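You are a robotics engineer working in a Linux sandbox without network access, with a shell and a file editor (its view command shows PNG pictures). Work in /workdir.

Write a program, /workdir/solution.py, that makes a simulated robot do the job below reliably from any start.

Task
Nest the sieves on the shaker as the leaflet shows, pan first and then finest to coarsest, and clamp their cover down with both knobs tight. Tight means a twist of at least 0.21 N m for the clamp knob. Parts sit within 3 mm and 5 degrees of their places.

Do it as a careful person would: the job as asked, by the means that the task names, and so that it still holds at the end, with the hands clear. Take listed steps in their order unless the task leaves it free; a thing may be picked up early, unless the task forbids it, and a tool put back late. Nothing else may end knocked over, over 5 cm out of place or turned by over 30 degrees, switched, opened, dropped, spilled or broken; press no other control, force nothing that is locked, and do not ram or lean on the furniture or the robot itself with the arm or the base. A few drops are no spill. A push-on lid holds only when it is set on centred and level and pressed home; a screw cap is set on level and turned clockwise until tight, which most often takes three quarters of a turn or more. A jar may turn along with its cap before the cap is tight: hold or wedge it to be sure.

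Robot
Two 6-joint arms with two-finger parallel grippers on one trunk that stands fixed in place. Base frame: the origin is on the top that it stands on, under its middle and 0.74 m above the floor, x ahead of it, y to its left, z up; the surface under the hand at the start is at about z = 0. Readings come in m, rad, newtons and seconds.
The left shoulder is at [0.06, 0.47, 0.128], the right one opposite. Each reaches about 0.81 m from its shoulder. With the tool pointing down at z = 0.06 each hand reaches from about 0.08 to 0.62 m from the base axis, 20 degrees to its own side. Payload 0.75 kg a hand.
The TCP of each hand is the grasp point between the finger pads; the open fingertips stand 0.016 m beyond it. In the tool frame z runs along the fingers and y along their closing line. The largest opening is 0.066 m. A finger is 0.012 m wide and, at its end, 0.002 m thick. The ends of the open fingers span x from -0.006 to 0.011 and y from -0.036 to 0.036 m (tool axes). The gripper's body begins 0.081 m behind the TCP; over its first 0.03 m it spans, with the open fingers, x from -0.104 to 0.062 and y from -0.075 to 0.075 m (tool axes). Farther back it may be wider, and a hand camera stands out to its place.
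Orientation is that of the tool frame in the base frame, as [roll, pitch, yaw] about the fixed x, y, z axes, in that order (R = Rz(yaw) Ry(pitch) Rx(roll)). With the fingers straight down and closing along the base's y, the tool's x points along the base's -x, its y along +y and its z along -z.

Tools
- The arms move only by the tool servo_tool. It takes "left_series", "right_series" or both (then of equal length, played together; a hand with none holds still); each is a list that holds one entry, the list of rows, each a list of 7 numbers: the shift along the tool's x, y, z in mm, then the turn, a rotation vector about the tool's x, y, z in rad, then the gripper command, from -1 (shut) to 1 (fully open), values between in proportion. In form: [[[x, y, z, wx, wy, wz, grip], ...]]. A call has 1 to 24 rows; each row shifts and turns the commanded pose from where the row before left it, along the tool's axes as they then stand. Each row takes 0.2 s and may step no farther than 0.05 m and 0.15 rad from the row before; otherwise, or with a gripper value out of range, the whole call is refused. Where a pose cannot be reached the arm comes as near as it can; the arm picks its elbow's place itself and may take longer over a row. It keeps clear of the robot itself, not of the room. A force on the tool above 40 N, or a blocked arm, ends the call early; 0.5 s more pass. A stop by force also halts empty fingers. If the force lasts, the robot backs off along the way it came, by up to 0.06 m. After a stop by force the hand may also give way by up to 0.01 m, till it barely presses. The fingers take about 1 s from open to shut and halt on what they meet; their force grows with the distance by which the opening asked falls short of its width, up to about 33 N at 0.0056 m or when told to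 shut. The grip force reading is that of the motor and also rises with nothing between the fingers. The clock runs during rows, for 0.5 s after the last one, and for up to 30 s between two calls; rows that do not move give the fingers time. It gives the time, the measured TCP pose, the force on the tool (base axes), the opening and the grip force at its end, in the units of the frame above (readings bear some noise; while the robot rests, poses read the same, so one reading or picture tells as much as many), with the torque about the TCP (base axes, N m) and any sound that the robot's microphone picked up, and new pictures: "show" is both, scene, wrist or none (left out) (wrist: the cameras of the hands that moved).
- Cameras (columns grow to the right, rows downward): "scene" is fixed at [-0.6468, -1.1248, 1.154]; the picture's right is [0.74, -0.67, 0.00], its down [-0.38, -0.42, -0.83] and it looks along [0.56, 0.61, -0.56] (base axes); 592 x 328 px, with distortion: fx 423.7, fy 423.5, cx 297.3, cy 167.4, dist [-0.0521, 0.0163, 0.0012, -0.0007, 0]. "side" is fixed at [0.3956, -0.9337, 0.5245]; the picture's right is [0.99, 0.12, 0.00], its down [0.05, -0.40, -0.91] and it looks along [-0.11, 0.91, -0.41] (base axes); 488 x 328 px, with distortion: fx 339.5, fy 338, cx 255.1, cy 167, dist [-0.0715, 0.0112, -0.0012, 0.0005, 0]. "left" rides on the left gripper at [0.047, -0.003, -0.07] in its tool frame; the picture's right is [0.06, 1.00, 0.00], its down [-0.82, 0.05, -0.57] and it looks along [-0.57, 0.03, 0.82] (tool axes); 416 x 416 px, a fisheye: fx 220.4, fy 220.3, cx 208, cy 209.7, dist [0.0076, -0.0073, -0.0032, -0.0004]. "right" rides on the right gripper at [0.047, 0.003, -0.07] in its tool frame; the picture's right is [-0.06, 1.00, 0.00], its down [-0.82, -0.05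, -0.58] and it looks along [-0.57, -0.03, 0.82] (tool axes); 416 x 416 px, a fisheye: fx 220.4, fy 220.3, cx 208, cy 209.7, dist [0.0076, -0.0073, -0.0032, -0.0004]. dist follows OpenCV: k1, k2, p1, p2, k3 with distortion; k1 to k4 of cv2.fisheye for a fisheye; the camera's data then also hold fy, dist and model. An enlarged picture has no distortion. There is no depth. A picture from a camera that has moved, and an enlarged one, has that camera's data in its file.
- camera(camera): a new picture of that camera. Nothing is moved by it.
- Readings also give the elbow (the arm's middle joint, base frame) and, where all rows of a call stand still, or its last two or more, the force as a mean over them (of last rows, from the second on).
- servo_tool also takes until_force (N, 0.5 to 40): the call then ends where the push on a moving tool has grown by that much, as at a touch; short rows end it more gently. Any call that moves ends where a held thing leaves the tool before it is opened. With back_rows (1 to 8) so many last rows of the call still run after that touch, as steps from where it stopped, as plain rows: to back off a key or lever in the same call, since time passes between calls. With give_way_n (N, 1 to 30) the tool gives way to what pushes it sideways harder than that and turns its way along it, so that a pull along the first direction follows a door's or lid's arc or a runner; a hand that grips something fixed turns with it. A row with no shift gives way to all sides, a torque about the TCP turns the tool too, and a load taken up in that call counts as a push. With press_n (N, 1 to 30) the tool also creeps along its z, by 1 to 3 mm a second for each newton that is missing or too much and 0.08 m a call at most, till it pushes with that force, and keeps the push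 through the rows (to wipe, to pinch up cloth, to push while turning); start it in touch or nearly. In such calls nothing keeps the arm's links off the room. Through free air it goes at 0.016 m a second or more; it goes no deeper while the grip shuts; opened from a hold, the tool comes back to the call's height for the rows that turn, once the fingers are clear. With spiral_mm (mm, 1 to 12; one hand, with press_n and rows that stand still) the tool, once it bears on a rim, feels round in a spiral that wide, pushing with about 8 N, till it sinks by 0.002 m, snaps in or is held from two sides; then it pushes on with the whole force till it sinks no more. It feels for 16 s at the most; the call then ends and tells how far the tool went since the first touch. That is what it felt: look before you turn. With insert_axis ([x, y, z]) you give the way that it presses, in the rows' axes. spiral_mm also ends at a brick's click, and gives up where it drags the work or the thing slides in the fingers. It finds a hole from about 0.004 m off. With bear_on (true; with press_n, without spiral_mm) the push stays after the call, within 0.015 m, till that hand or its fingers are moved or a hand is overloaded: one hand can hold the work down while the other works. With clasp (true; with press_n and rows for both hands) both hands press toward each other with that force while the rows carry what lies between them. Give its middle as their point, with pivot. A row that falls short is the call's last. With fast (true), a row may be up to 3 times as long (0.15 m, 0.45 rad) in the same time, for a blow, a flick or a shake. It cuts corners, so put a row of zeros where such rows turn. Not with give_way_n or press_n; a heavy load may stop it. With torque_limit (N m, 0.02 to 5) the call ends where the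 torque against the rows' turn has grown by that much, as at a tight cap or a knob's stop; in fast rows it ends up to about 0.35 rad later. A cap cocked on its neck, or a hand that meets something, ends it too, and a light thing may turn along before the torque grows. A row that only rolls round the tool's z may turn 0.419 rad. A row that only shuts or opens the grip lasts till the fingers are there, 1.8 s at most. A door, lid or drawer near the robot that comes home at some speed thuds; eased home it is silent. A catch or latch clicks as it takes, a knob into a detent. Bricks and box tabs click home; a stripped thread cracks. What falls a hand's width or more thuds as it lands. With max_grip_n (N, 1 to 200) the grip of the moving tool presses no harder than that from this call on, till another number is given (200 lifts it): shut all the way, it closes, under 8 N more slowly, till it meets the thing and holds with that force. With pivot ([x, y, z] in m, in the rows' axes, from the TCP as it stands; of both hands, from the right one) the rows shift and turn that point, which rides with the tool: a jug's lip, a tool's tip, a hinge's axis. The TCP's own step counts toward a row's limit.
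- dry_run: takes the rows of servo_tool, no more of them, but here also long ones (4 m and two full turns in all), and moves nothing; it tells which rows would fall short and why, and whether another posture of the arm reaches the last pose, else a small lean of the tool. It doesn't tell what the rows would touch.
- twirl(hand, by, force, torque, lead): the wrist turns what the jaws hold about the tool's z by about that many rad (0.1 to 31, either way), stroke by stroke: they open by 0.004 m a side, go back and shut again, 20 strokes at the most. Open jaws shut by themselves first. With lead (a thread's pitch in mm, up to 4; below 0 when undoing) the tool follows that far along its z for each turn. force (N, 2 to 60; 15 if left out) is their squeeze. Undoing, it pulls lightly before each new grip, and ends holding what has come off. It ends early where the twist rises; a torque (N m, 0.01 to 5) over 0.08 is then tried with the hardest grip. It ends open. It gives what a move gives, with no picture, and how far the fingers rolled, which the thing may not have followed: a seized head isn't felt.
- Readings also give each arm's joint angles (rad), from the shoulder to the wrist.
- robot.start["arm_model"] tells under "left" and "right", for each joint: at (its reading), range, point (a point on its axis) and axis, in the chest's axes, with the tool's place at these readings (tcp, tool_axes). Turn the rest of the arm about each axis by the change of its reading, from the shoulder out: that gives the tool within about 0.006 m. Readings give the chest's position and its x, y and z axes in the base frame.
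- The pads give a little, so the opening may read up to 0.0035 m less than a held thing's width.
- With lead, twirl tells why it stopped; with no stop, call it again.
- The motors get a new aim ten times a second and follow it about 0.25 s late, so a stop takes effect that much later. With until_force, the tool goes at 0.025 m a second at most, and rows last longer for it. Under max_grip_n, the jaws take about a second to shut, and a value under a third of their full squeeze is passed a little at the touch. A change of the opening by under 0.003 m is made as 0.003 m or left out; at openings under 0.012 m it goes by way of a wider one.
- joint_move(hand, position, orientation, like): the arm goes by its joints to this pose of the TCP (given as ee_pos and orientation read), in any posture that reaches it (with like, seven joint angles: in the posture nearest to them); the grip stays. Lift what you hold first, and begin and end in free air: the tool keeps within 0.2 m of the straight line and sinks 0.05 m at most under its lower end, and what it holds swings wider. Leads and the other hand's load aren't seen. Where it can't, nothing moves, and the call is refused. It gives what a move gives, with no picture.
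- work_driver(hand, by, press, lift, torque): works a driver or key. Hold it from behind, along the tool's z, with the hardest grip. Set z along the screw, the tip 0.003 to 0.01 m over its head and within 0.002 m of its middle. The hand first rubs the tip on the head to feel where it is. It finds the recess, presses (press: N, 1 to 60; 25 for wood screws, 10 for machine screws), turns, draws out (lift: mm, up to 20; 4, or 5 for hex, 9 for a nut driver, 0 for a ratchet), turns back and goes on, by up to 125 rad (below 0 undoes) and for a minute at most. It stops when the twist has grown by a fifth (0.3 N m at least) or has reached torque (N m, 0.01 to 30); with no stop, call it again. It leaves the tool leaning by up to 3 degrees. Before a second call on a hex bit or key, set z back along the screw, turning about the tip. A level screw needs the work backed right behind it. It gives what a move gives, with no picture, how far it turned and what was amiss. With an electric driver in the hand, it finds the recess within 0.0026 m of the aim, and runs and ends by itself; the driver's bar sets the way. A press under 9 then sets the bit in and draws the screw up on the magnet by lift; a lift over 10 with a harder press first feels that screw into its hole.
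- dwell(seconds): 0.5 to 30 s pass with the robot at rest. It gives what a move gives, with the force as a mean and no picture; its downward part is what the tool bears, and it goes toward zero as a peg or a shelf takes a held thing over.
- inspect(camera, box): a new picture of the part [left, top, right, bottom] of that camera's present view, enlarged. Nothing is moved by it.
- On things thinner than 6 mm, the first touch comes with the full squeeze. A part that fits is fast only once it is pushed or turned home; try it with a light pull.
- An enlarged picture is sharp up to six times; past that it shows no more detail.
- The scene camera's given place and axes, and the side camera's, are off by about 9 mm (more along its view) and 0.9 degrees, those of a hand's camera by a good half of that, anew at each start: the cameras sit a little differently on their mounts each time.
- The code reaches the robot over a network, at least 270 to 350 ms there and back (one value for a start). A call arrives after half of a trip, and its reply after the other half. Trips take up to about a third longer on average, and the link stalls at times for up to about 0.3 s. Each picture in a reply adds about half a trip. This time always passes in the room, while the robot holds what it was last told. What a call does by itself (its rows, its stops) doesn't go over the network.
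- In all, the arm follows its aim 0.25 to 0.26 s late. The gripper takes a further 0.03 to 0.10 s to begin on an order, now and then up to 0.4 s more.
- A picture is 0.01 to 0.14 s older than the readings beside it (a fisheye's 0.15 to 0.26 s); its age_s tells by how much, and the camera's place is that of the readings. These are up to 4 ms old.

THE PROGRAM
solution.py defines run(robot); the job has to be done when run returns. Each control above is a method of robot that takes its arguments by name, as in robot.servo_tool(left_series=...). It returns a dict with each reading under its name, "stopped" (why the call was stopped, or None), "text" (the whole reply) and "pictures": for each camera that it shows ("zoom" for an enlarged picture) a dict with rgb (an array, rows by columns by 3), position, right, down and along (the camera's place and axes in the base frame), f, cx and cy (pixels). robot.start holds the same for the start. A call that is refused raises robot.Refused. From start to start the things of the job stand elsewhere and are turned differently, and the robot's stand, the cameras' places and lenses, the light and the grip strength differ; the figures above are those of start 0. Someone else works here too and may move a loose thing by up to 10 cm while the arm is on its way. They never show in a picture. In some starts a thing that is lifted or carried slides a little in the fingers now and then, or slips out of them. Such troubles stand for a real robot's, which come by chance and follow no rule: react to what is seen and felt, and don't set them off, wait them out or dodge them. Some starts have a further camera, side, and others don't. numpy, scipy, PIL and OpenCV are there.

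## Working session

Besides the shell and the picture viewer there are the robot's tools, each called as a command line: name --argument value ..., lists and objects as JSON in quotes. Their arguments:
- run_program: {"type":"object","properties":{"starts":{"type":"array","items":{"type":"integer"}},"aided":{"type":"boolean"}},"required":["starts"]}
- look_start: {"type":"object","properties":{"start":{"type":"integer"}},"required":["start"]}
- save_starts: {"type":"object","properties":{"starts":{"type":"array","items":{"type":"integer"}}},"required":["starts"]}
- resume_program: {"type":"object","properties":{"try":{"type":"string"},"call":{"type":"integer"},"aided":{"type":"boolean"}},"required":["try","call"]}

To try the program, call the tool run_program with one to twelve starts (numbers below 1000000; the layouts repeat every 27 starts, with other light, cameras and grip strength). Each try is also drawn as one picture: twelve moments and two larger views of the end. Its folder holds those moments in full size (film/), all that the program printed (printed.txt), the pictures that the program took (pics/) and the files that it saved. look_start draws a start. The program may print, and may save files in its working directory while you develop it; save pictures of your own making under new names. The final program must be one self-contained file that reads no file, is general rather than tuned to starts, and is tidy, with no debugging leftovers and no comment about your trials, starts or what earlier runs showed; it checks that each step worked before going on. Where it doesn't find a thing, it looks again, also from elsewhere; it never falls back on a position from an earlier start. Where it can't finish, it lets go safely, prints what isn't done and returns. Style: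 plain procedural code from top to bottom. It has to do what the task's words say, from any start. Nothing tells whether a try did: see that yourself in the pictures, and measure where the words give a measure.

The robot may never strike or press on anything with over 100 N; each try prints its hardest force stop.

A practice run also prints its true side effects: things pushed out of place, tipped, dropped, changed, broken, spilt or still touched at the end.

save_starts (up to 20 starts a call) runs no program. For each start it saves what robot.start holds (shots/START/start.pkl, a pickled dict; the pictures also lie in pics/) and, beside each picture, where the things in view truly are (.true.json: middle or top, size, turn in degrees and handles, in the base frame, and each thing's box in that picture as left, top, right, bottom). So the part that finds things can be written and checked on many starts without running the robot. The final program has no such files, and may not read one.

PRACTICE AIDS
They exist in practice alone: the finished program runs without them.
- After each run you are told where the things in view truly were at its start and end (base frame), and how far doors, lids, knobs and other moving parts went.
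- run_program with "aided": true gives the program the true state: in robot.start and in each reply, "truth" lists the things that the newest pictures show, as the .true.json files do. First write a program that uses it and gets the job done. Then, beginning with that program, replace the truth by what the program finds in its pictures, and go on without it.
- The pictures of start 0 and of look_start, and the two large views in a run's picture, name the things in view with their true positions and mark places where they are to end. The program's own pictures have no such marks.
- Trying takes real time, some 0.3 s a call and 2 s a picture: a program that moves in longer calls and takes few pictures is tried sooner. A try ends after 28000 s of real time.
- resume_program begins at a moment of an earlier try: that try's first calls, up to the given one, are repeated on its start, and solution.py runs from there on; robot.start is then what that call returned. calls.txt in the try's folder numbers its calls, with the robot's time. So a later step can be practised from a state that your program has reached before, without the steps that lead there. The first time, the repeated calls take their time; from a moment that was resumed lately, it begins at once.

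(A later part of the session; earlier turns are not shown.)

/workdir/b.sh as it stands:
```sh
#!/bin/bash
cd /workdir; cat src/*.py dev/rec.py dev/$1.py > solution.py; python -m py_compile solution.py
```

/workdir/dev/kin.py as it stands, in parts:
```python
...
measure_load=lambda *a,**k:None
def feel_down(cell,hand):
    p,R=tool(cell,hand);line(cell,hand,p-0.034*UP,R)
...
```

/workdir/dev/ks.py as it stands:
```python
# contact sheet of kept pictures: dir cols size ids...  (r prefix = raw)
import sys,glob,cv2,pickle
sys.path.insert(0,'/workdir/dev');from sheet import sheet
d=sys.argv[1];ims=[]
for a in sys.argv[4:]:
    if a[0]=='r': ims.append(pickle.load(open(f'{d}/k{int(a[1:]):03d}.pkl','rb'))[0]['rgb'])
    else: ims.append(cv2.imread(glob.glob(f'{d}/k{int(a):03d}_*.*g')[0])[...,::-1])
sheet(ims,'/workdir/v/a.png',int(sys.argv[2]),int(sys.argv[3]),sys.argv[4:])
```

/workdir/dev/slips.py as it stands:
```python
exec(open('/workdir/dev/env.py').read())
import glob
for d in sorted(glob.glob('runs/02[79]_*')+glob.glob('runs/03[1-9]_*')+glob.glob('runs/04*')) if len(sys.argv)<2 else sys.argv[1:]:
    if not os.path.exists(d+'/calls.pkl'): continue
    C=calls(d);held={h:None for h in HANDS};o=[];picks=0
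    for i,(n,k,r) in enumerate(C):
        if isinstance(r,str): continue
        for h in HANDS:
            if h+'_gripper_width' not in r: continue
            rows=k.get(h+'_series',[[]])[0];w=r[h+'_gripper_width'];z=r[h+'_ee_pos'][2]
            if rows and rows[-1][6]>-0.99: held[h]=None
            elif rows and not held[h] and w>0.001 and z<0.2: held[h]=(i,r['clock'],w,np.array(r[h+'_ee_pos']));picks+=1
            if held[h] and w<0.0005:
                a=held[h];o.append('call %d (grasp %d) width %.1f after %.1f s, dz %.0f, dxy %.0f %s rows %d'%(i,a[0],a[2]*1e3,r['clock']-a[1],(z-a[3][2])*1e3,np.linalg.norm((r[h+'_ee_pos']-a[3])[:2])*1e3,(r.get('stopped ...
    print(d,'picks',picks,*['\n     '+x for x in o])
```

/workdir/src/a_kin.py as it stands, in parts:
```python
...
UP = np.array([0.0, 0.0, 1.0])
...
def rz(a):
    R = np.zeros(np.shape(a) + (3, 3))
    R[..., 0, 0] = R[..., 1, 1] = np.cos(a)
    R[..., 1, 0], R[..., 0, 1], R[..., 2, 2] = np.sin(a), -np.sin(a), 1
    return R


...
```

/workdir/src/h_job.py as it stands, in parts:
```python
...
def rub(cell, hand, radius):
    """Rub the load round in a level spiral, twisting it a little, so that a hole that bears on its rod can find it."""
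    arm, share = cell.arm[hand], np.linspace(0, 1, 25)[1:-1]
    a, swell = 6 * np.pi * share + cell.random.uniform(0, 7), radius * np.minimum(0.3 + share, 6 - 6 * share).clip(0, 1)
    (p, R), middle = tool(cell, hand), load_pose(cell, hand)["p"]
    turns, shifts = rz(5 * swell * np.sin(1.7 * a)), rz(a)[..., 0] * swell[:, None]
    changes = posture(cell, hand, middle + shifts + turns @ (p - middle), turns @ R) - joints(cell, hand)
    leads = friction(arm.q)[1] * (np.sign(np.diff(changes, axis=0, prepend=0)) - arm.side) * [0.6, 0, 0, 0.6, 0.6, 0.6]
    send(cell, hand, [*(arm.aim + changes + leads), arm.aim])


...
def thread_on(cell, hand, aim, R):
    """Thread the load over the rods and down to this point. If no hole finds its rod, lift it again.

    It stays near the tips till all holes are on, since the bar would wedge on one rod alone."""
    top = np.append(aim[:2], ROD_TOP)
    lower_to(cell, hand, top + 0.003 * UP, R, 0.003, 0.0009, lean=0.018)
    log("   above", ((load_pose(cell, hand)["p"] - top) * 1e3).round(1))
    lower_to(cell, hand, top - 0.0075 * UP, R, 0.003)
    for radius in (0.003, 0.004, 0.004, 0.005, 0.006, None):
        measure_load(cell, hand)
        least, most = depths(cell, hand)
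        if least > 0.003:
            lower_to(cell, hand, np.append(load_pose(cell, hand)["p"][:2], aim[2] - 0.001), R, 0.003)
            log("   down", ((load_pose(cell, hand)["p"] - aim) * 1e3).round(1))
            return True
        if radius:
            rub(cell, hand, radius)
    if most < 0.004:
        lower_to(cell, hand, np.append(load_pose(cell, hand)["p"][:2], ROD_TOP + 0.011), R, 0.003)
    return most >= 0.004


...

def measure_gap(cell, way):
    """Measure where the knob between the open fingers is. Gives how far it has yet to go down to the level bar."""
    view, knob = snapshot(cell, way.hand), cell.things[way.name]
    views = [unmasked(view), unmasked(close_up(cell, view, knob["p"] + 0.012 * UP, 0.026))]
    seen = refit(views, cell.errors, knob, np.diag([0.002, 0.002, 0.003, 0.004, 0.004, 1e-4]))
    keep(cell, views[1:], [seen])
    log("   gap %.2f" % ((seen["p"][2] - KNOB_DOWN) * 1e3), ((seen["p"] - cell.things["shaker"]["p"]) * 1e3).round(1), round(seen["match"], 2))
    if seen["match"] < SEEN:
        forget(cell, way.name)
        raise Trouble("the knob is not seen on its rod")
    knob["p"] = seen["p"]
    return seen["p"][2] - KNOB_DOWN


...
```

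```bash
cd /workdir; grep "^@\|rods\|TROUBLE\|^bar\|down" runs/035_start2/log.txt | cut -c1-100 ; cat runs/035_start2/printed.txt | tail -5
```

```text
@ TRIAL 0 0 0
bar right merit 0.0092 tilt 40.0 stop None call 0
TROUBLE the right arm fell short: stopped in row 5 (right hand): the held thing left the tool; the c
bar right merit 0.0092 tilt 40.0 stop None call 20
   rods: off [1.5 0.6] depth 0.6 slant 0.9 [(' bar', 247, -91.0, 1)]
   rods: off [-0.6 -1. ] depth 2.0 slant 0.7 [(' bar', 246, -90.0, 1)]
   rods: off [1.3 0.2] depth 0.3 slant 0.6 [(' bar', 248, -91.0, 2)]
   rods: off [-0.8 -0.8] depth 1.4 slant 0.1 [(' bar', 246, -90.0, 1)]
   rods: off [-1.2 -1.1] depth 4.1 slant 6.4 [(' bar', 244, -90.0, 5)]
   rods: off [-1.6 -0.2] depth 8.2 slant 12.5 [(' bar', 240, -90.0, 9)]
bar left merit 0.0140 tilt 15.0 stop [0.3    0.3359 0.    ] call 71
bar left merit 0.0205 tilt 30.0 stop None call 92
   rods: off [-0.5  0. ] depth 10.7 slant 0.3 [(' bar', 237, 90.0, 1)]
   down [0.  0.8 0.7]
@ -> None [(' bar', 217, 90.0, 0)]
@ TRIAL 2 0 0
bar left merit 0.0247 tilt 30.0 stop None call 124
   rods: off [ 1.8 -0.9] depth -0.2 slant 0.3 [(' bar', 248, 89.0, 2)]
   rods: off [1.5 1.2] depth 0.4 slant 0.4 [(' bar', 247, 89.0, 1)]
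   rods: off [1.6 0.8] depth 3.4 slant 3.6 [(' bar', 244, 89.0, 3)]
   rods: off [0.3 0.5] depth -2.1 slant 4.5 [(' bar', 250, 89.0, 4)]
   rods: off [2.  0.6] depth 6.9 slant 7.0 [(' bar', 241, 89.0, 5)]
   rods: off [-0.2  1.4] depth 2.3 slant 8.1 [(' bar', 245, 89.0, 6)]
@ -> None [(' bar', 217, 90.0, 0)]
@ TRIAL -2 0 0
bar left merit 0.0210 tilt 30.0 stop None call 175
   rods: off [-0.5  1.9] depth 7.6 slant 0.7 [(' bar', 240, 90.0, 1)]
   down [0.8 1.4 1.1]
@ -> None [(' bar', 217, 90.0, 0)]
@ TRIAL 0 2 0
bar left merit 0.0247 tilt 30.0 stop None call 205
   rods: off [-0.3  1.9] depth 7.2 slant 0.3 [(' bar', 240, 90.0, 1)]
   down [ 0.3 -0.6  0.7]
@ -> None [(' bar', 217, 90.0, 0)]
@ TRIAL 0 -2 0
bar left merit 0.0246 tilt 30.0 stop None call 235
   rods: off [ 0.2 -2.8] depth -0.3 slant 0.4 [(' bar', 248, 90.0, 2)]
   rods: off [-1.8 -1.5] depth -1.0 slant 0.0 [(' bar', 249, 90.0, 2)]
   rods: off [-0.9 -2.3] depth 0.1 slant 0.5 [(' bar', 248, 90.0, 1)]
   rods: off [-1.9 -2. ] depth -2.8 slant 1.2 [(' bar', 250, 89.0, 2)]
   rods: off [-1.7 -1.5] depth -0.2 slant 0.2 [(' bar', 248, 89.0, 1)]
   rods: off [0.3 0.6] depth 2.3 slant 2.7 [(' bar', 246, 89.0, 2)]
bar right merit 0.0105 tilt 35.0 stop [ 0.5309 -0.4415  0.    ] call 285
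bar right merit 0.0092 tilt 40.0 stop None call 305
   rods: off [-0.7  0.5] depth 5.6 slant 0.1 [(' bar', 243, 90.0, 1)]
   down [-0.2 -0.2  0.2]
@ -> None [(' bar', 217, 89.0, 0)]
@ TRIAL 1.2 0 0.015
bar left merit 0.0240 tilt 30.0 stop None call 336
TROUBLE the left arm fell short: stopped in row 6 (left hand): the held thing left the tool; the com
bar left merit 0.0245 tilt 30.0 stop None call 365
   rods: off [ 0.4 -0.3] depth 0.0 slant 0.9 [(' bar', 248, 91.0, 2)]
   rods: off [-1.4  0.1] depth -2.1 slant 1.3 [(' bar', 250, 90.0, 2)]
   rods: off [-2.6  0.4] depth -1.3 slant 0.0 [(' bar', 249, 90.0, 2)]
   rods: off [-1.4  1.5] depth 4.6 slant 0.0 [(' bar', 243, 90.0, 2)]
   down [-1.8  0.3  1. ]
@ -> None [(' bar', 217, 91.0, 0)]
@ TRIAL -1.2 0 0.015
bar left merit 0.0245 tilt 30.0 stop None call 405
TROUBLE the left arm fell short: stopped in row 7 (left hand): the force on the tool passed its limi
   rods: off [-1.1 -0.9] depth 15.5 slant 5.1 [(' bar', 229, 90.0, 9)]
bar right merit 0.0112 tilt 30.0 stop [ 0.5379 -0.3588  0.    ] call 423
bar right merit 0.0092 tilt 40.0 stop None call 442
   rods: off [0.1 0.2] depth 6.0 slant 0.3 [(' bar', 242, 90.0, 1)]
   down [ 1.4 -0.1  0.4]
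@ -> None [(' bar', 217, 90.0, 0)]
@ TRIAL 2 2 -0.01
bar left merit 0.0221 tilt 30.0 stop None call 474
   rods: off [-0.5  1.9] depth 5.7 slant 2.5 [(' bar', 242, 89.0, 3)]
   down [-2.8 -0.5  0.5]
@ -> None [(' bar', 217, 90.0, 0)]
@ TRIAL -2 -2 -0.01
bar left merit 0.0247 tilt 30.0 stop None call 506
   rods: off [-2.  -3.5] depth -0.3 slant 0.4 [(' bar', 248, 89.0, 2)]
   rods: off [-2.9  0.4] depth -0.1 slant 0.3 [(' bar', 248, 89.0, 2)]
   rods: off [-0.8  0.2] depth 1.3 slant 1.2 [(' bar', 247, 89.0, 1)]
   rods: off [-1.2  1.5] depth -0.4 slant 0.2 [(' bar', 248, 89.0, 1)]
   rods: off [-1.   0.7] depth 4.0 slant 4.0 [(' bar', 244, 90.0, 3)]
   rods: off [-0.9  1.6] depth 4.6 slant 5.3 [(' bar', 243, 90.0, 4)]
@ -> None [(' bar', 217, 90.0, 0)]
```

```bash
cd /workdir; python - <<'E'
def sub(f,a,b,n=1):
    s=open(f).read();assert s.count(a)>=1,(f,a);open(f,'w').write(s.replace(a,b) if n==0 else s.replace(a,b,n))
h='src/h_job.py'
sub(h,'top - 0.0075 * UP','top - 0.0115 * UP')
sub(h,'''    for radius in (0.003, 0.004, 0.004, 0.005, 0.006, None):''','''    for radius in (0.004, 0.004, 0.005, None):''')
sub(h,'''        if radius:
            rub(cell, hand, radius)
''','''        if not radius or most > 0.018:
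            break
        rub(cell, hand, radius)
''')
sub(h,'rz(5 * swell','rz(4 * swell')
sub(h,'''    It stays near the tips till all holes are on, since the bar would wedge on one rod alone."""''','''    It is not pushed down till all holes are on, since the bar would wedge on one rod alone."""''')
s=open('dev/kin.py').read();a=s.index('def feel_down');b=s.index('def measure_gap');open('dev/kin.py','w').write(s[:a]+s[b:])
E
grep -c spiral runs/0{29,31}_*/log.txt | tr '\n' ' '; cd dev; (OMP_NUM_THREADS=1 python kin.py 0 14 > /tmp/k1.txt 2>&1 &  OMP_NUM_THREADS=1 python kin.py 14 27 > /tmp/k2.txt 2>&1; wait); cat /tmp/k1.txt /tmp/k2.txt | grep -v "^The nest" | cut -c1-200
```

```text
runs/029_start12/log.txt:1 runs/029_start13/log.txt:2 runs/029_start15/log.txt:2 runs/029_start17/log.txt:5 runs/029_start19/log.txt:3 runs/029_start2/log.txt:1 runs/029_start24/log.txt:1 runs/029_start26/log.txt:2 runs/029_start3/log.txt:4 runs/029_start4/log.txt:0 runs/029_start8/log.txt:2 runs/029_start9/log.txt:3 runs/031_start12/log.txt:1 runs/031_start13/log.txt:0 runs/031_start15/log.txt:1 runs/031_start17/log.txt:2 runs/031_start2/log.txt:1 runs/031_start24/log.txt:0 runs/031_start26/log.txt:0 runs/031_start4/log.txt:0 0 cpu 29 rows 2504 stops ['bar left', 'knob 2 right'] tilts [40, 40, 40, 25, 40, 25, 30, 20, 30, 35, 40, 25] 
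1 cpu 29 rows 2508 stops ['bar left', 'knob 2 right'] tilts [40, 40, 35, 25, 35, 25, 30, 25, 30, 30, 35, 25] 
2 cpu 18 rows 2534 stops ['orange right'] tilts [40, 40, 40, 35, 25, 25, 40, 25, 30, 40, 30, 35] 
     bar right merit 0.0037 tilt 40.0 stop None call 0 
3 cpu 19 rows 2299 stops ['knob 2 right'] tilts [40, -10, 35, 25, 45, 25, 25, 25, 40, 25, 25] 
4 cpu 53 rows 2418 stops ['orange right'] tilts [35, 40, 40, 35, 25, 25, 30, 25, 25, 20, 40, 35] 
     knob 2 left merit 0.0009 tilt 35.0 stop None call 0 
5 cpu 21 rows 2393 stops ['knob 2 right'] tilts [40, 40, 30, 25, 40, 25, 30, 30, 30, 25, 25] 
6 cpu 18 rows 2394 stops [] tilts [40, 35, 35, 25, 40, 25, 30, 30, 30, 30] 
7 cpu 31 rows 2502 stops ['bar right', 'knob 2 right'] tilts [40, 40, 30, 30, 30, 30, 40, 25, 35, 25, 25, 25] 
8 cpu 16 rows 2364 stops [] tilts [40, 40, 30, 30, 30, 30, 40, 35, 40, 25] 
9 cpu 19 rows 2255 stops [] tilts [40, 40, 40, 25, 45, 25, 25, 35, 40, 25] 
10 cpu 22 rows 2430 stops ['knob 2 right'] tilts [40, 40, 35, 25, 40, 25, 30, 30, 30, 35, 25] 
11 cpu 24 rows 2576 stops ['bar right', 'knob 2 right'] tilts [40, 40, 35, 25, 35, 30, 30, 15, 40, 30, 40, 25] 
12 cpu 27 rows 2406 stops ['knob 2 right'] tilts [35, 35, 25, 15, 35, 25, 25, 40, 30, 25, 40] 
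     bar right merit 0.0066 tilt 40.0 stop None call 99 
13 cpu 38 rows 2570 stops ['knob 1 left'] tilts [0, 30, 45, 20, 25, 30, 35, 5, 0, 40, 40] 
14 cpu 25 rows 2541 stops ['orange right', 'bar left', 'knob 2 right'] tilts [40, 40, 35, 25, 25, 40, 25, 30, 30, 30, 30, 40, 25] 
15 cpu 23 rows 2237 stops [] tilts [0, 5, 40, 15, 15, 25, 30, 25, 25, 45] 
16 cpu 22 rows 2352 stops ['knob 2 right'] tilts [40, 40, 35, 25, 40, 25, 35, 35, 30, 35, 25] 
17 cpu 21 rows 2338 stops ['knob 2 right'] tilts [40, 0, 30, 25, 45, 25, 25, 20, 40, 40, 25] 
18 cpu 31 rows 2507 stops ['orange right', 'knob 2 right'] tilts [40, 40, 35, 25, 25, 40, 25, 30, 30, 30, 30, 25] 
19 cpu 18 rows 2290 stops [] tilts [40, 40, 30, 25, 40, 25, 30, 30, 30, 25] 
20 cpu 23 rows 2422 stops ['knob 2 right'] tilts [40, 40, 35, 25, 40, 25, 30, 30, 30, 25, 25] 
21 cpu 17 rows 2335 stops [] tilts [40, 40, 35, 25, 40, 25, 30, 30, 30, 25] 
22 cpu 25 rows 2434 stops ['knob 2 right'] tilts [40, 40, 35, 25, 40, 25, 30, 30, 30, 25, 25] 
23 cpu 15 rows 2364 stops [] tilts [40, 40, 35, 25, 40, 25, 30, 30, 30, 40] 
24 cpu 53 rows 2520 stops ['knob 2 left', 'bar right'] tilts [0, 40, 0, 30, 25, 40, 25, 30, 35, 30, 35, 40] 
     knob 2 left merit 0.0003 tilt 0.0 stop [ 0.2351 -0.1436  0.    ] call 0 
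26 cpu 30 rows 2426 stops [] tilts [40, 35, 40, 35, 25, 35, 25, 30, 45, 30, 25] 
```

```bash
cd /workdir; ./b.sh full; rm -rf src_v5; cp -r src src_v5
```

```text
(no output)
```

run_program --starts '[27,28,32,33,34,37,38,41,39,51,52,43]' --aided true

```text
start 27: the program ran to its end; ended at 1426 s after 653 calls; force stops 0; side effects: none; picture: runs/036_start27/film.png
truly, at the start (base frame, m): catch pan middle [0.436, -0.324, 0.015], turned 111.0 degrees; nesting sieve middle [0.239, 0.456, 0.015], turned 79.0 degrees; nesting sieve middle [0.224, -0.197, 0.015], turned 163.0 degrees; nesting sieve middle [0.428, 0.247, 0.015], turned -105.0 degrees; nesting sieve middle [0.233, -0.393, 0.015], turned 3.0 degrees; nesting sieve middle [0.201, 0.254, 0.015], turned -22.0 degrees; nest cover middle [0.466, 0.433, 0.015], turned -65.0 degrees; clamp bar middle [0.21, 0.064, 0.006], turned 113.0 degrees; clamp knob middle [0.635, -0.11, 0.011], turned -145.0 degrees; clamp knob middle [0.39, -0.17, 0.011], turned 71.0 degrees
truly, at the end (base frame, m): catch pan middle [0.435, 0.041, 0.082], turned 161.0 degrees; nesting sieve middle [0.434, 0.04, 0.104], turned -40.0 degrees; nesting sieve middle [0.434, 0.04, 0.126], turned 65.0 degrees; nesting sieve middle [0.435, 0.04, 0.148], turned -73.0 degrees; nesting sieve middle [0.434, 0.04, 0.17], turned 103.0 degrees; nesting sieve middle [0.434, 0.04, 0.191], turned 58.0 degrees; nest cover middle [0.434, 0.039, 0.216], turned -124.0 degrees; clamp bar middle [0.434, 0.04, 0.216], turned 90.0 degrees; clamp knob middle [0.435, 0.12, 0.232], turned -36.0 degrees; clamp knob middle [0.435, -0.04, 0.233], turned 57.0 degrees; leaflet middle [0.679, 0.36, 0.133], turned -90.0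 degrees
The nest is clamped and both knobs are tight.

start 28: the program ran to its end; ended at 1409 s after 634 calls; force stops 0; side effects: none; picture: runs/036_start28/film.png
truly, at the start (base frame, m): catch pan middle [0.538, -0.196, 0.015], turned 24.0 degrees; nesting sieve middle [0.226, 0.438, 0.015], turned -58.0 degrees; nesting sieve middle [0.36, -0.209, 0.015], turned -122.0 degrees; nesting sieve middle [0.465, 0.276, 0.015], turned -84.0 degrees; nesting sieve middle [0.131, -0.25, 0.015], turned -34.0 degrees; nesting sieve middle [0.238, 0.255, 0.015], turned 72.0 degrees; nest cover middle [0.456, 0.422, 0.015], turned -53.0 degrees; clamp bar middle [0.21, 0.041, 0.006], turned 101.0 degrees; clamp knob middle [0.557, -0.092, 0.011], turned 23.0 degrees; clamp knob middle [0.172, -0.121, 0.011], turned -124.0 degrees
truly, at the end (base frame, m): catch pan middle [0.435, 0.04, 0.082], turned -3.0 degrees; nesting sieve middle [0.435, 0.04, 0.104], turned 177.0 degrees; nesting sieve middle [0.434, 0.04, 0.126], turned -79.0 degrees; nesting sieve middle [0.435, 0.041, 0.148], turned -55.0 degrees; nesting sieve middle [0.434, 0.04, 0.17], turned -171.0 degrees; nesting sieve middle [0.434, 0.04, 0.191], turned 133.0 degrees; nest cover middle [0.434, 0.04, 0.216], turned -104.0 degrees; clamp bar middle [0.434, 0.04, 0.216], turned 90.0 degrees; clamp knob middle [0.435, 0.12, 0.232], turned 72.0 degrees; clamp knob middle [0.435, -0.04, 0.234], turned -103.0 degrees; leaflet middle [0.664, 0.349, 0.133], turned -91.0 degrees
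The nest is clamped and both knobs are tight.

start 32: the program ran to its end; ended at 1426 s after 639 calls; force stops 0; side effects: none; picture: runs/036_start32/film.png
truly, at the start (base frame, m): catch pan middle [0.556, -0.314, 0.015], turned 107.0 degrees; nesting sieve middle [0.25, 0.486, 0.015], turned 91.0 degrees; nesting sieve middle [0.204, -0.08, 0.015], turned 77.0 degrees; nesting sieve middle [0.413, 0.218, 0.015], turned -102.0 degrees; nesting sieve middle [0.229, -0.314, 0.015], turned -169.0 degrees; nesting sieve middle [0.212, 0.283, 0.015], turned 50.0 degrees; nest cover middle [0.459, 0.417, 0.015], turned 79.0 degrees; clamp bar middle [0.241, 0.105, 0.006], turned -131.0 degrees; clamp knob middle [0.413, -0.147, 0.011], turned 132.0 degrees; clamp knob middle [0.51, -0.195, 0.011], turned 155.0 degrees; leaflet middle [0.662, 0.384, 0.133], turned -87.0 degrees
truly, at the end (base frame, m): catch pan middle [0.435, 0.04, 0.082], turned 161.0 degrees; nesting sieve middle [0.435, 0.039, 0.104], turned -29.0 degrees; nesting sieve middle [0.435, 0.039, 0.126], turned -136.0 degrees; nesting sieve middle [0.434, 0.04, 0.148], turned -63.0 degrees; nesting sieve middle [0.434, 0.04, 0.17], turned 88.0 degrees; nesting sieve middle [0.435, 0.041, 0.192], turned -92.0 degrees; nest cover middle [0.435, 0.041, 0.216], turned 26.0 degrees; clamp bar middle [0.434, 0.04, 0.216], turned -90.0 degrees; clamp knob middle [0.435, 0.12, 0.233], turned 67.0 degrees; clamp knob middle [0.435, -0.04, 0.233], turned 149.0 degrees; leaflet middle [0.662, 0.384, 0.133], turned -87.0 degrees
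The nest is clamped and both knobs are tight.

start 33: the program ran to its end; ended at 1297 s after 619 calls; force stops 0; side effects: none; picture: runs/036_start33/film.png
truly, at the start (base frame, m): catch pan middle [0.427, -0.409, 0.015], turned -6.0 degrees; nesting sieve middle [0.136, 0.292, 0.015], turned 84.0 degrees; nesting sieve middle [0.225, -0.193, 0.015], turned -178.0 degrees; nesting sieve middle [0.462, 0.26, 0.015], turned 155.0 degrees; nesting sieve middle [0.202, -0.382, 0.015], turned -96.0 degrees; nesting sieve middle [0.292, 0.195, 0.015], turned 47.0 degrees; nest cover middle [0.437, 0.409, 0.015], turned 110.0 degrees; clamp bar middle [0.215, 0.007, 0.006], turned 35.0 degrees; clamp knob middle [0.634, -0.227, 0.011], turned -125.0 degrees; clamp knob middle [0.328, -0.147, 0.011], turned 139.0 degrees; leaflet middle [0.657, 0.424, 0.133], turned -93.0 degrees
truly, at the end (base frame, m): catch pan middle [0.435, 0.041, 0.082], turned 74.0 degrees; nesting sieve middle [0.435, 0.041, 0.104], turned -85.0 degrees; nesting sieve middle [0.435, 0.04, 0.126], turned 90.0 degrees; nesting sieve middle [0.436, 0.04, 0.148], turned -161.0 degrees; nesting sieve middle [0.435, 0.04, 0.17], turned 21.0 degrees; nesting sieve middle [0.435, 0.04, 0.192], turned 65.0 degrees; nest cover middle [0.435, 0.04, 0.216], turned 48.0 degrees; clamp bar middle [0.434, 0.04, 0.216], turned 90.0 degrees; clamp knob middle [0.435, -0.04, 0.233], turned -60.0 degrees; clamp knob middle [0.435, 0.12, 0.232], turned -79.0 degrees; leaflet middle [0.657, 0.424, 0.133], turned -93.0 degrees
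The nest is clamped and both knobs are tight.

start 34: the program ran to its end; ended at 1372 s after 619 calls; force stops 0; side effects: none; picture: runs/036_start34/film.png
truly, at the start (base frame, m): catch pan middle [0.527, -0.363, 0.015], turned -78.0 degrees; nesting sieve middle [0.249, 0.408, 0.015], turned 107.0 degrees; nesting sieve middle [0.232, -0.142, 0.015], turned 173.0 degrees; nesting sieve middle [0.468, 0.227, 0.015], turned 120.0 degrees; nesting sieve middle [0.209, -0.328, 0.015], turned 85.0 degrees; nesting sieve middle [0.254, 0.172, 0.015], turned -102.0 degrees; nest cover middle [0.421, 0.382, 0.015], turned 25.0 degrees; clamp bar middle [0.233, 0.003, 0.006], turned 13.0 degrees; clamp knob middle [0.371, -0.3, 0.011], turned 135.0 degrees; clamp knob middle [0.316, -0.294, 0.011], turned 93.0 degrees; leaflet middle [0.661, 0.36, 0.133], turned -88.0 degrees
truly, at the end (base frame, m): catch pan middle [0.436, -0.01, 0.082], turned -22.0 degrees; nesting sieve middle [0.435, -0.011, 0.104], turned 7.0 degrees; nesting sieve middle [0.435, -0.011, 0.126], turned 98.0 degrees; nesting sieve middle [0.435, -0.01, 0.148], turned 159.0 degrees; nesting sieve middle [0.435, -0.01, 0.17], turned -151.0 degrees; nesting sieve middle [0.435, -0.01, 0.192], turned -44.0 degrees; nest cover middle [0.435, -0.01, 0.216], turned -28.0 degrees; clamp bar middle [0.434, -0.01, 0.217], turned -90.0 degrees; clamp knob middle [0.435, -0.09, 0.234], turned -12.0 degrees; clamp knob middle [0.435, 0.07, 0.232], turned -82.0 degrees; leaflet middle [0.661, 0.36, 0.133], turned -88.0 degrees
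The nest is clamped and both knobs are tight.

start 37: the program ran to its end; ended at 1412 s after 637 calls; force stops 0; side effects: none; picture: runs/036_start37/film.png
truly, at the start (base frame, m): catch pan middle [0.499, -0.367, 0.015], turned -119.0 degrees; nesting sieve middle [0.225, 0.412, 0.015], turned -13.0 degrees; nesting sieve middle [0.205, -0.152, 0.015], turned 155.0 degrees; nesting sieve middle [0.394, 0.222, 0.015], turned 92.0 degrees; nesting sieve middle [0.222, -0.366, 0.015], turned -77.0 degrees; nesting sieve middle [0.157, 0.184, 0.015], turned 5.0 degrees; nest cover middle [0.47, 0.366, 0.015], turned 168.0 degrees; clamp bar middle [0.209, 0.009, 0.006], turned -145.0 degrees; clamp knob middle [0.476, -0.221, 0.011], turned 60.0 degrees; clamp knob middle [0.572, -0.089, 0.011], turned -103.0 degrees; leaflet middle [0.655, 0.378, 0.133], turned -91.0 degrees
truly, at the end (base frame, m): catch pan middle [0.435, 0.04, 0.082], turned -55.0 degrees; nesting sieve middle [0.436, 0.041, 0.104], turned -123.0 degrees; nesting sieve middle [0.435, 0.041, 0.126], turned 69.0 degrees; nesting sieve middle [0.435, 0.041, 0.148], turned 146.0 degrees; nesting sieve middle [0.434, 0.04, 0.17], turned 35.0 degrees; nesting sieve middle [0.435, 0.04, 0.192], turned 82.0 degrees; nest cover middle [0.435, 0.04, 0.216], turned 94.0 degrees; clamp bar middle [0.434, 0.04, 0.216], turned -90.0 degrees; clamp knob middle [0.435, -0.04, 0.233], turned 45.0 degrees; clamp knob middle [0.435, 0.12, 0.232], turned 72.0 degrees; leaflet middle [0.655, 0.378, 0.133], turned -91.0 degrees
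The nest is clamped and both knobs are tight.

start 38: the program ran to its end; ended at 1436 s after 674 calls; force stops 0; side effects: none; picture: runs/036_start38/film.png
truly, at the start (base frame, m): catch pan middle [0.394, -0.394, 0.015], turned 108.0 degrees; nesting sieve middle [0.298, 0.453, 0.015], turned 106.0 degrees; nesting sieve middle [0.39, -0.169, 0.015], turned -50.0 degrees; nesting sieve middle [0.402, 0.24, 0.015], turned -88.0 degrees; nesting sieve middle [0.139, -0.251, 0.015], turned 81.0 degrees; nesting sieve middle [0.116, 0.234, 0.015], turned -150.0 degrees; nest cover middle [0.464, 0.418, 0.015], turned -24.0 degrees; clamp bar middle [0.229, -0.014, 0.006], turned -56.0 degrees; clamp knob middle [0.529, -0.183, 0.011], turned 139.0 degrees; clamp knob middle [0.472, -0.28, 0.011], turned 157.0 degrees
truly, at the end (base frame, m): catch pan middle [0.435, 0.04, 0.082], turned 169.0 degrees; nesting sieve middle [0.435, 0.04, 0.104], turned 16.0 degrees; nesting sieve middle [0.435, 0.039, 0.126], turned -89.0 degrees; nesting sieve middle [0.435, 0.04, 0.148], turned -55.0 degrees; nesting sieve middle [0.435, 0.04, 0.17], turned -162.0 degrees; nesting sieve middle [0.435, 0.04, 0.192], turned -20.0 degrees; nest cover middle [0.435, 0.04, 0.216], turned 7.0 degrees; clamp bar middle [0.434, 0.04, 0.216], turned -90.0 degrees; clamp knob middle [0.435, 0.12, 0.232], turned -87.0 degrees; clamp knob middle [0.435, -0.04, 0.234], turned -59.0 degrees; leaflet middle [0.671, 0.332, 0.133], turned -88.0 degrees
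The nest is clamped and both knobs are tight.

start 41: the program ran to its end; ended at 1388 s after 607 calls; force stops 0; side effects: none; picture: runs/036_start41/film.png
truly, at the start (base frame, m): catch pan middle [0.466, -0.206, 0.015], turned -165.0 degrees; nesting sieve middle [0.281, 0.472, 0.015], turned -69.0 degrees; nesting sieve middle [0.334, -0.189, 0.015], turned -92.0 degrees; nesting sieve middle [0.402, 0.257, 0.015], turned -9.0 degrees; nesting sieve middle [0.131, -0.303, 0.015], turned 145.0 degrees; nesting sieve middle [0.26, 0.18, 0.015], turned -19.0 degrees; nest cover middle [0.442, 0.44, 0.015], turned 99.0 degrees; clamp bar middle [0.262, -0.009, 0.006], turned -120.0 degrees; clamp knob middle [0.46, -0.111, 0.011], turned -91.0 degrees; clamp knob middle [0.23, -0.161, 0.011], turned 75.0 degrees; leaflet middle [0.654, 0.446, 0.133], turned -97.0 degrees
truly, at the end (base frame, m): catch pan middle [0.435, 0.04, 0.082], turned 119.0 degrees; nesting sieve middle [0.435, 0.04, 0.104], turned -163.0 degrees; nesting sieve middle [0.435, 0.04, 0.126], turned -153.0 degrees; nesting sieve middle [0.436, 0.039, 0.148], turned 30.0 degrees; nesting sieve middle [0.435, 0.04, 0.17], turned 70.0 degrees; nesting sieve middle [0.435, 0.04, 0.192], turned 2.0 degrees; nest cover middle [0.434, 0.04, 0.216], turned 47.0 degrees; clamp bar middle [0.434, 0.04, 0.217], turned -90.0 degrees; clamp knob middle [0.435, 0.12, 0.232], turned -27.0 degrees; clamp knob middle [0.435, -0.04, 0.234], turned -48.0 degrees; leaflet middle [0.654, 0.446, 0.133], turned -97.0 degrees
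The nest is clamped and both knobs are tight.

start 39: the program ran to its end; ended at 1369 s after 632 calls; force stops 0; side effects: none; picture: runs/036_start39/film.png
truly, at the start (base frame, m): catch pan middle [0.582, -0.23, 0.015], turned 23.0 degrees; nesting sieve middle [0.194, 0.355, 0.015], turned -104.0 degrees; nesting sieve middle [0.148, -0.168, 0.015], turned 143.0 degrees; nesting sieve middle [0.411, 0.233, 0.015], turned 168.0 degrees; nesting sieve middle [0.244, -0.385, 0.015], turned -30.0 degrees; nesting sieve middle [0.201, 0.213, 0.015], turned 6.0 degrees; nest cover middle [0.37, 0.442, 0.015], turned -67.0 degrees; clamp bar middle [0.119, 0.025, 0.006], turned 110.0 degrees; clamp knob middle [0.333, -0.121, 0.011], turned -165.0 degrees; clamp knob middle [0.571, -0.092, 0.011], turned -48.0 degrees; leaflet middle [0.599, 0.38, 0.133], turned -89.0 degrees
truly, at the end (base frame, m): catch pan middle [0.385, 0.04, 0.082], turned 73.0 degrees; nesting sieve middle [0.385, 0.04, 0.104], turned 137.0 degrees; nesting sieve middle [0.385, 0.039, 0.126], turned 29.0 degrees; nesting sieve middle [0.385, 0.04, 0.148], turned 177.0 degrees; nesting sieve middle [0.385, 0.04, 0.17], turned 74.0 degrees; nesting sieve middle [0.384, 0.041, 0.192], turned 77.0 degrees; nest cover middle [0.385, 0.041, 0.216], turned -78.0 degrees; clamp bar middle [0.384, 0.04, 0.217], turned 90.0 degrees; clamp knob middle [0.385, -0.04, 0.234], turned -160.0 degrees; clamp knob middle [0.385, 0.12, 0.232], turned 173.0 degrees; leaflet middle [0.599, 0.38, 0.133], turned -89.0 degrees
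The nest is clamped and both knobs are tight.

start 51: the program ran to its end; ended at 1570 s after 702 calls; force stops 0; side effects: none; picture: runs/036_start51/film.png
truly, at the start (base frame, m): catch pan middle [0.485, -0.408, 0.015], turned 22.0 degrees; nesting sieve middle [0.286, 0.397, 0.015], turned -79.0 degrees; nesting sieve middle [0.213, -0.008, 0.015], turned -92.0 degrees; nesting sieve middle [0.434, 0.227, 0.015], turned 9.0 degrees; nesting sieve middle [0.341, -0.423, 0.015], turned -99.0 degrees; nesting sieve middle [0.264, 0.156, 0.015], turned -104.0 degrees; nest cover middle [0.479, 0.387, 0.015], turned -5.0 degrees; clamp bar middle [0.497, -0.196, 0.006], turned 166.0 degrees; clamp knob middle [0.42, -0.122, 0.011], turned 98.0 degrees; clamp knob middle [0.535, 0.064, 0.011], turned -45.0 degrees; leaflet middle [0.677, 0.419, 0.133], turned -89.0 degrees
truly, at the end (base frame, m): catch pan middle [0.435, 0.04, 0.082], turned 98.0 degrees; nesting sieve middle [0.435, 0.04, 0.104], turned 165.0 degrees; nesting sieve middle [0.435, 0.04, 0.126], turned 40.0 degrees; nesting sieve middle [0.435, 0.04, 0.148], turned 51.0 degrees; nesting sieve middle [0.434, 0.041, 0.17], turned -16.0 degrees; nesting sieve middle [0.434, 0.04, 0.192], turned -83.0 degrees; nest cover middle [0.434, 0.041, 0.216], turned -66.0 degrees; clamp bar middle [0.434, 0.04, 0.217], turned 90.0 degrees; clamp knob middle [0.435, -0.04, 0.233], turned 89.0 degrees; clamp knob middle [0.435, 0.12, 0.233], turned -165.0 degrees; leaflet middle [0.677, 0.419, 0.133], turned -89.0 degrees
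The nest is clamped and both knobs are tight.

start 52: the program ran to its end; ended at 1361 s after 607 calls; force stops 0; side effects: none; picture: runs/036_start52/film.png
truly, at the start (base frame, m): catch pan middle [0.381, -0.159, 0.015], turned -99.0 degrees; nesting sieve middle [0.233, 0.435, 0.015], turned -63.0 degrees; nesting sieve middle [0.198, -0.139, 0.015], turned 30.0 degrees; nesting sieve middle [0.419, 0.287, 0.015], turned 165.0 degrees; nesting sieve middle [0.314, -0.401, 0.015], turned 123.0 degrees; nesting sieve middle [0.185, 0.229, 0.015], turned -180.0 degrees; nest cover middle [0.439, 0.451, 0.015], turned -53.0 degrees; clamp bar middle [0.215, 0.042, 0.006], turned -158.0 degrees; clamp knob middle [0.527, -0.22, 0.011], turned 127.0 degrees; clamp knob middle [0.572, -0.07, 0.011], turned 150.0 degrees; leaflet middle [0.662, 0.395, 0.133], turned -87.0 degrees
truly, at the end (base frame, m): catch pan middle [0.435, 0.04, 0.082], turned -150.0 degrees; nesting sieve middle [0.435, 0.039, 0.104], turned -175.0 degrees; nesting sieve middle [0.434, 0.04, 0.126], turned -61.0 degrees; nesting sieve middle [0.435, 0.04, 0.148], turned 125.0 degrees; nesting sieve middle [0.434, 0.04, 0.17], turned -140.0 degrees; nesting sieve middle [0.435, 0.04, 0.192], turned -105.0 degrees; nest cover middle [0.434, 0.041, 0.216], turned -117.0 degrees; clamp bar middle [0.434, 0.041, 0.217], turned 90.0 degrees; clamp knob middle [0.435, -0.04, 0.234], turned -67.0 degrees; clamp knob middle [0.435, 0.12, 0.232], turned -27.0 degrees; leaflet middle [0.662, 0.395, 0.133], turned -87.0 degrees
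The nest is clamped and both knobs are tight.

start 43: the program ran to its end; ended at 1372 s after 616 calls; force stops 0; side effects: none; picture: runs/036_start43/film.png
truly, at the start (base frame, m): catch pan middle [0.407, -0.373, 0.015], turned 28.0 degrees; nesting sieve middle [0.281, 0.38, 0.015], turned -103.0 degrees; nesting sieve middle [0.241, -0.109, 0.015], turned -150.0 degrees; nesting sieve middle [0.42, 0.239, 0.015], turned 16.0 degrees; nesting sieve middle [0.624, -0.084, 0.015], turned -78.0 degrees; nesting sieve middle [0.244, 0.217, 0.015], turned 106.0 degrees; nest cover middle [0.448, 0.453, 0.015], turned 9.0 degrees; clamp bar middle [0.215, 0.064, 0.006], turned -147.0 degrees; clamp knob middle [0.418, -0.175, 0.011], turned 166.0 degrees; clamp knob middle [0.478, -0.119, 0.011], turned 71.0 degrees
truly, at the end (base frame, m): catch pan middle [0.435, 0.04, 0.082], turned 93.0 degrees; nesting sieve middle [0.436, 0.04, 0.104], turned 138.0 degrees; nesting sieve middle [0.436, 0.041, 0.126], turned -43.0 degrees; nesting sieve middle [0.436, 0.04, 0.148], turned 57.0 degrees; nesting sieve middle [0.435, 0.04, 0.17], turned -118.0 degrees; nesting sieve middle [0.435, 0.041, 0.192], turned 170.0 degrees; nest cover middle [0.435, 0.04, 0.216], turned 26.0 degrees; clamp bar middle [0.434, 0.041, 0.216], turned -90.0 degrees; clamp knob middle [0.435, -0.04, 0.233], turned -152.0 degrees; clamp knob middle [0.435, 0.12, 0.233], turned -98.0 degrees; leaflet middle [0.641, 0.325, 0.133], turned -87.0 degrees
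The nest is clamped and both knobs are tight.
```

```bash
cd /workdir; for d in $(ls -dv runs/036_*); do echo "== $d: rods $(grep -c 'rods:' $d/log.txt) below $(grep -c 'below' $d/log.txt)"; grep "TROUBLE\|SOUND\|look_for\|round\|in the way\|not level\|REFUSED" $d/log.txt | cut -c1-150; done; python dev/slips.py runs/036_* | grep -v "picks [0-9]* *$"
```

```text
== runs/036_start27: rods 3 below 7
== runs/036_start28: rods 3 below 7
== runs/036_start32: rods 3 below 7
TROUBLE the knob 1 is not where it was call 324
   look_for knob 1 [ 0.6003 -0.219  -0.    ] 0.9 0.77
== runs/036_start33: rods 3 below 7
== runs/036_start34: rods 3 below 7
TROUBLE the knob 2 is not in the fingers as it should be call 376
== runs/036_start37: rods 3 below 7
TROUBLE the pan is not where it was call 87
   look_for pan [ 0.4255 -0.3603 -0.    ] 0.69 0.77
TROUBLE the left arm fell short: stopped in row 6 (left hand): the held thing left the tool; the commanded pose is now the measured one call 279
   look_for cover [0.423 0.334 0.   ] 0.54 0.77
== runs/036_start38: rods 3 below 7
TROUBLE the orange is not where it was call 199
   look_for orange [ 0.1964 -0.3151 -0.    ] 0.21 0.81
TROUBLE the right arm fell short: stopped in row 5 (right hand): the held thing left the tool; the commanded pose is now the measured one call 359
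   look_for knob 1 [ 0.4661 -0.284  -0.    ] 0.89 0.55
== runs/036_start39: rods 7 below 7
== runs/036_start41: rods 3 below 7
TROUBLE the bar is not where it was call 304
   look_for bar [ 0.2498  0.0608 -0.    ] 0.77 0.74
== runs/036_start43: rods 3 below 8
TROUBLE the left arm fell short: stopped in row 7 (left hand): the held thing left the tool; the commanded pose is now the measured one call 248
   look_for red [ 0.1978  0.2184 -0.    ] 0.28 0.86
== runs/036_start51: rods 5 below 8
   look_for knob 2 [0.53   0.0717 0.    ] 0.55 0.46
   not level
TROUBLE the pan is not where it was call 118
   look_for pan [ 0.4662 -0.4696 -0.    ] 0.72 0.78
== runs/036_start52: rods 3 below 7
   not level
     call 279 (grasp 275) width 16.7 after 9.6 s, dz 52, dxy 99 stopped in row 6 ( rows 24
     call 359 (grasp 358) width 28.1 after 2.7 s, dz 38, dxy 4 stopped in row 5 ( rows 5
     call 248 (grasp 244) width 3.6 after 8.5 s, dz 116, dxy 87 stopped in row 7 ( rows 22
```

View /workdir/runs/036_start51/film.png

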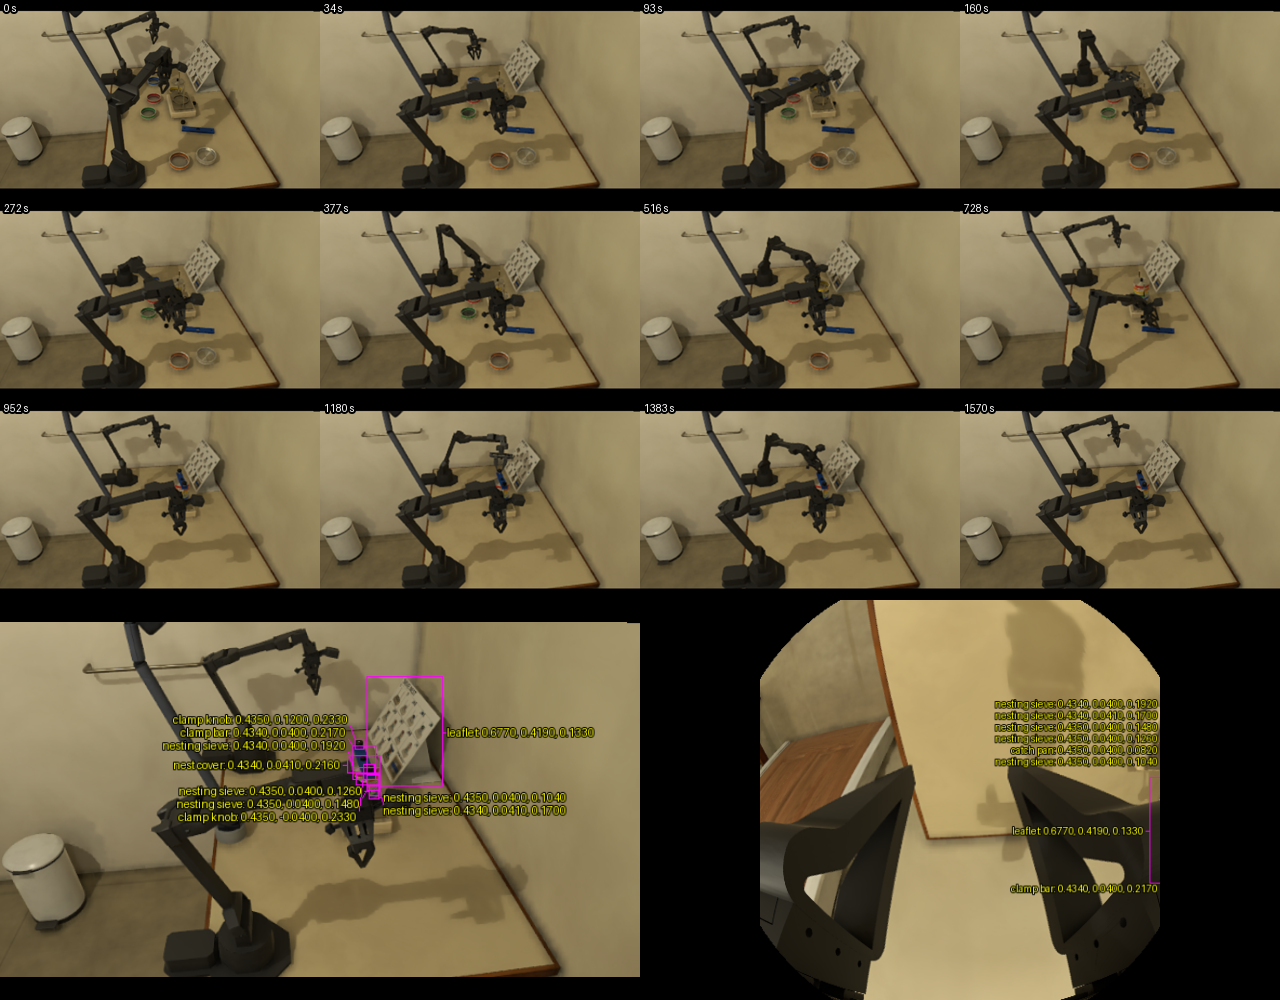

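```bash
cd /workdir; grep -B9 -A12 "TROUBLE" runs/036_start34/log.txt | cut -c1-170; echo; grep -B3 -A3 "not level" runs/036_start5[12]/log.txt | cut -c1-190; grep -B12 -A3 "look_for knob 2" runs/036_start51/log.txt | cut -c1-150
```

```text
   down [ 0.6  0.8 -0.5]
   placed knob 1 [ 0.3  1.1 -1.8] lean 1.3 0.7 58
      k 52 call 365 [(' knob', [0.435, -0.09, 0.241], 0)] 
SAVED 10 call 365 clock None
knob 2 right merit 0.0275 tilt 30.0 stop [0.2654 0.1084 0.    ] call 365
   hover knob 2 [-0.   0.3 -0.8] 0.76 30
      k 53 call 368 [(' knob', [0.435, -0.09, 0.241], 0)] 
   load [-0.9  2.   0.2] turn [3.5 1.5 0.1] 0.41 126 width 0.0283
      k 55 call 376 [(' knob', [0.32, -0.294, 0.054], 1)] [1.2, 0.6, 0.5]
TROUBLE the knob 2 is not in the fingers as it should be call 376
   load [ 0.1  1.  -0.2] turn [ 0.6  0.2 -0. ] 0.81 126 width 0.0283
      k 57 call 382 [(' knob', [0.352, -0.293, 0.049], 0)] 
knob 2 right merit 0.0372 tilt 25.0 stop [ 0.2098 -0.0758  0.    ] call 386
   hover knob 2 [ 0.4 -0.7 -1.1] 0.7 30
      k 58 call 389 [(' knob', [0.435, -0.09, 0.241], 0)] 
   load [ 1.3 -0.6  0.8] turn [ 0.4 -0.4 -2.3] 0.71 126 width 0.0287
      k 60 call 396 [(' knob', [0.351, -0.288, 0.052], 0)] [0.6, 0.3]
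   load [-1.  -0.8 -0.3] turn [-0.1 -0.   0.3] 0.79 126 width 0.0287
      k 62 call 401 [(' knob', [0.213, -0.078, 0.052], 1)] 
knob 2 left merit 0.0251 tilt 35.0 stop None call 405
   hover knob 2 [ 0.9 -1.   0.7] 0.72 30
      k 63 call 410 [(' knob', [0.435, -0.09, 0.241], 0)] 

runs/036_start51/log.txt-      k 3 call 93  
runs/036_start51/log.txt-   load [-0.9  0.9  3. ] turn [ 0.3 -0.3 -0.5] 0.57 106 width 0.0314
runs/036_start51/log.txt-      k 5 call 104 [(' knob', [0.535, 0.064, 0.054], 1)] [1.3, 3.4, 0.8, 1.1, 1.1, 0.9]
runs/036_start51/log.txt:   not level
runs/036_start51/log.txt-   load [-0.   0.5 -0.7] turn [-0.6  0.9 -0.9] 0.54 106 width 0.0314
runs/036_start51/log.txt-      k 7 call 109 [(' knob', [0.314, -0.141, 0.05], 2)] 
runs/036_start51/log.txt-SAVED 1 call 113 clock 272.0
--
runs/036_start52/log.txt-      k 53 call 343 [(' knob', [0.435, -0.04, 0.241], 0)] 
runs/036_start52/log.txt-   load [-2.5 -0.9  2. ] turn [ 5.5 -1.4 -1.1] 0.62 114 width 0.0272
runs/036_start52/log.txt-      k 55 call 350 [(' knob', [0.569, -0.072, 0.051], 7)] [0.5, 0.4]
runs/036_start52/log.txt:   not level
runs/036_start52/log.txt-   load [-0.8  0.8 -1. ] turn [ 0.8  1.8 -0.9] 0.73 114 width 0.0272
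runs/036_start52/log.txt-      k 57 call 355 [(' knob', [0.227, -0.066, 0.05], 2)] 
runs/036_start52/log.txt-knob 2 left merit 0.0314 tilt 30.0 stop None call 359
survey bar [ 0.4949 -0.1883] 0.76 0.63
survey blue [0.2795 0.4022] 0.24 0.52
survey green [ 0.2099 -0.0032] 0.43 0.76
survey yellow [0.4285 0.2339] 0.4 0.68
survey orange [ 0.342  -0.4171] 0.27 0.8
survey red [0.2593 0.1606] 0.41 0.79
survey cover [0.4728 0.3947] 0.43 0.65
survey pan [ 0.4862 -0.4007] 0.73 0.73
survey knob 1 [ 0.4183 -0.1157] 0.81 0.64
survey knob 2 [0.5299 0.0717] 0.36 0.34
   look_for knob 2 [0.53   0.0717 0.    ] 0.55 0.46
      k 2 call 90  
SAVED 0 call 90 clock None
knob 2 left merit 0.0003 tilt 0.0 stop [ 0.3122 -0.136   0.    ] call 90
```

```bash
cd /workdir; python dev/ks.py runs/036_start34 4 400 54 55 56 57; cp v/a.png v/b.png; python dev/ks.py runs/036_start51 4 400 1 2 3 5; python -c "
import cv2,numpy as np
cv2.imwrite('v/a.png',np.vstack([cv2.imread('v/b.png'),cv2.imread('v/a.png')]))"
```

```text
(no output)
```

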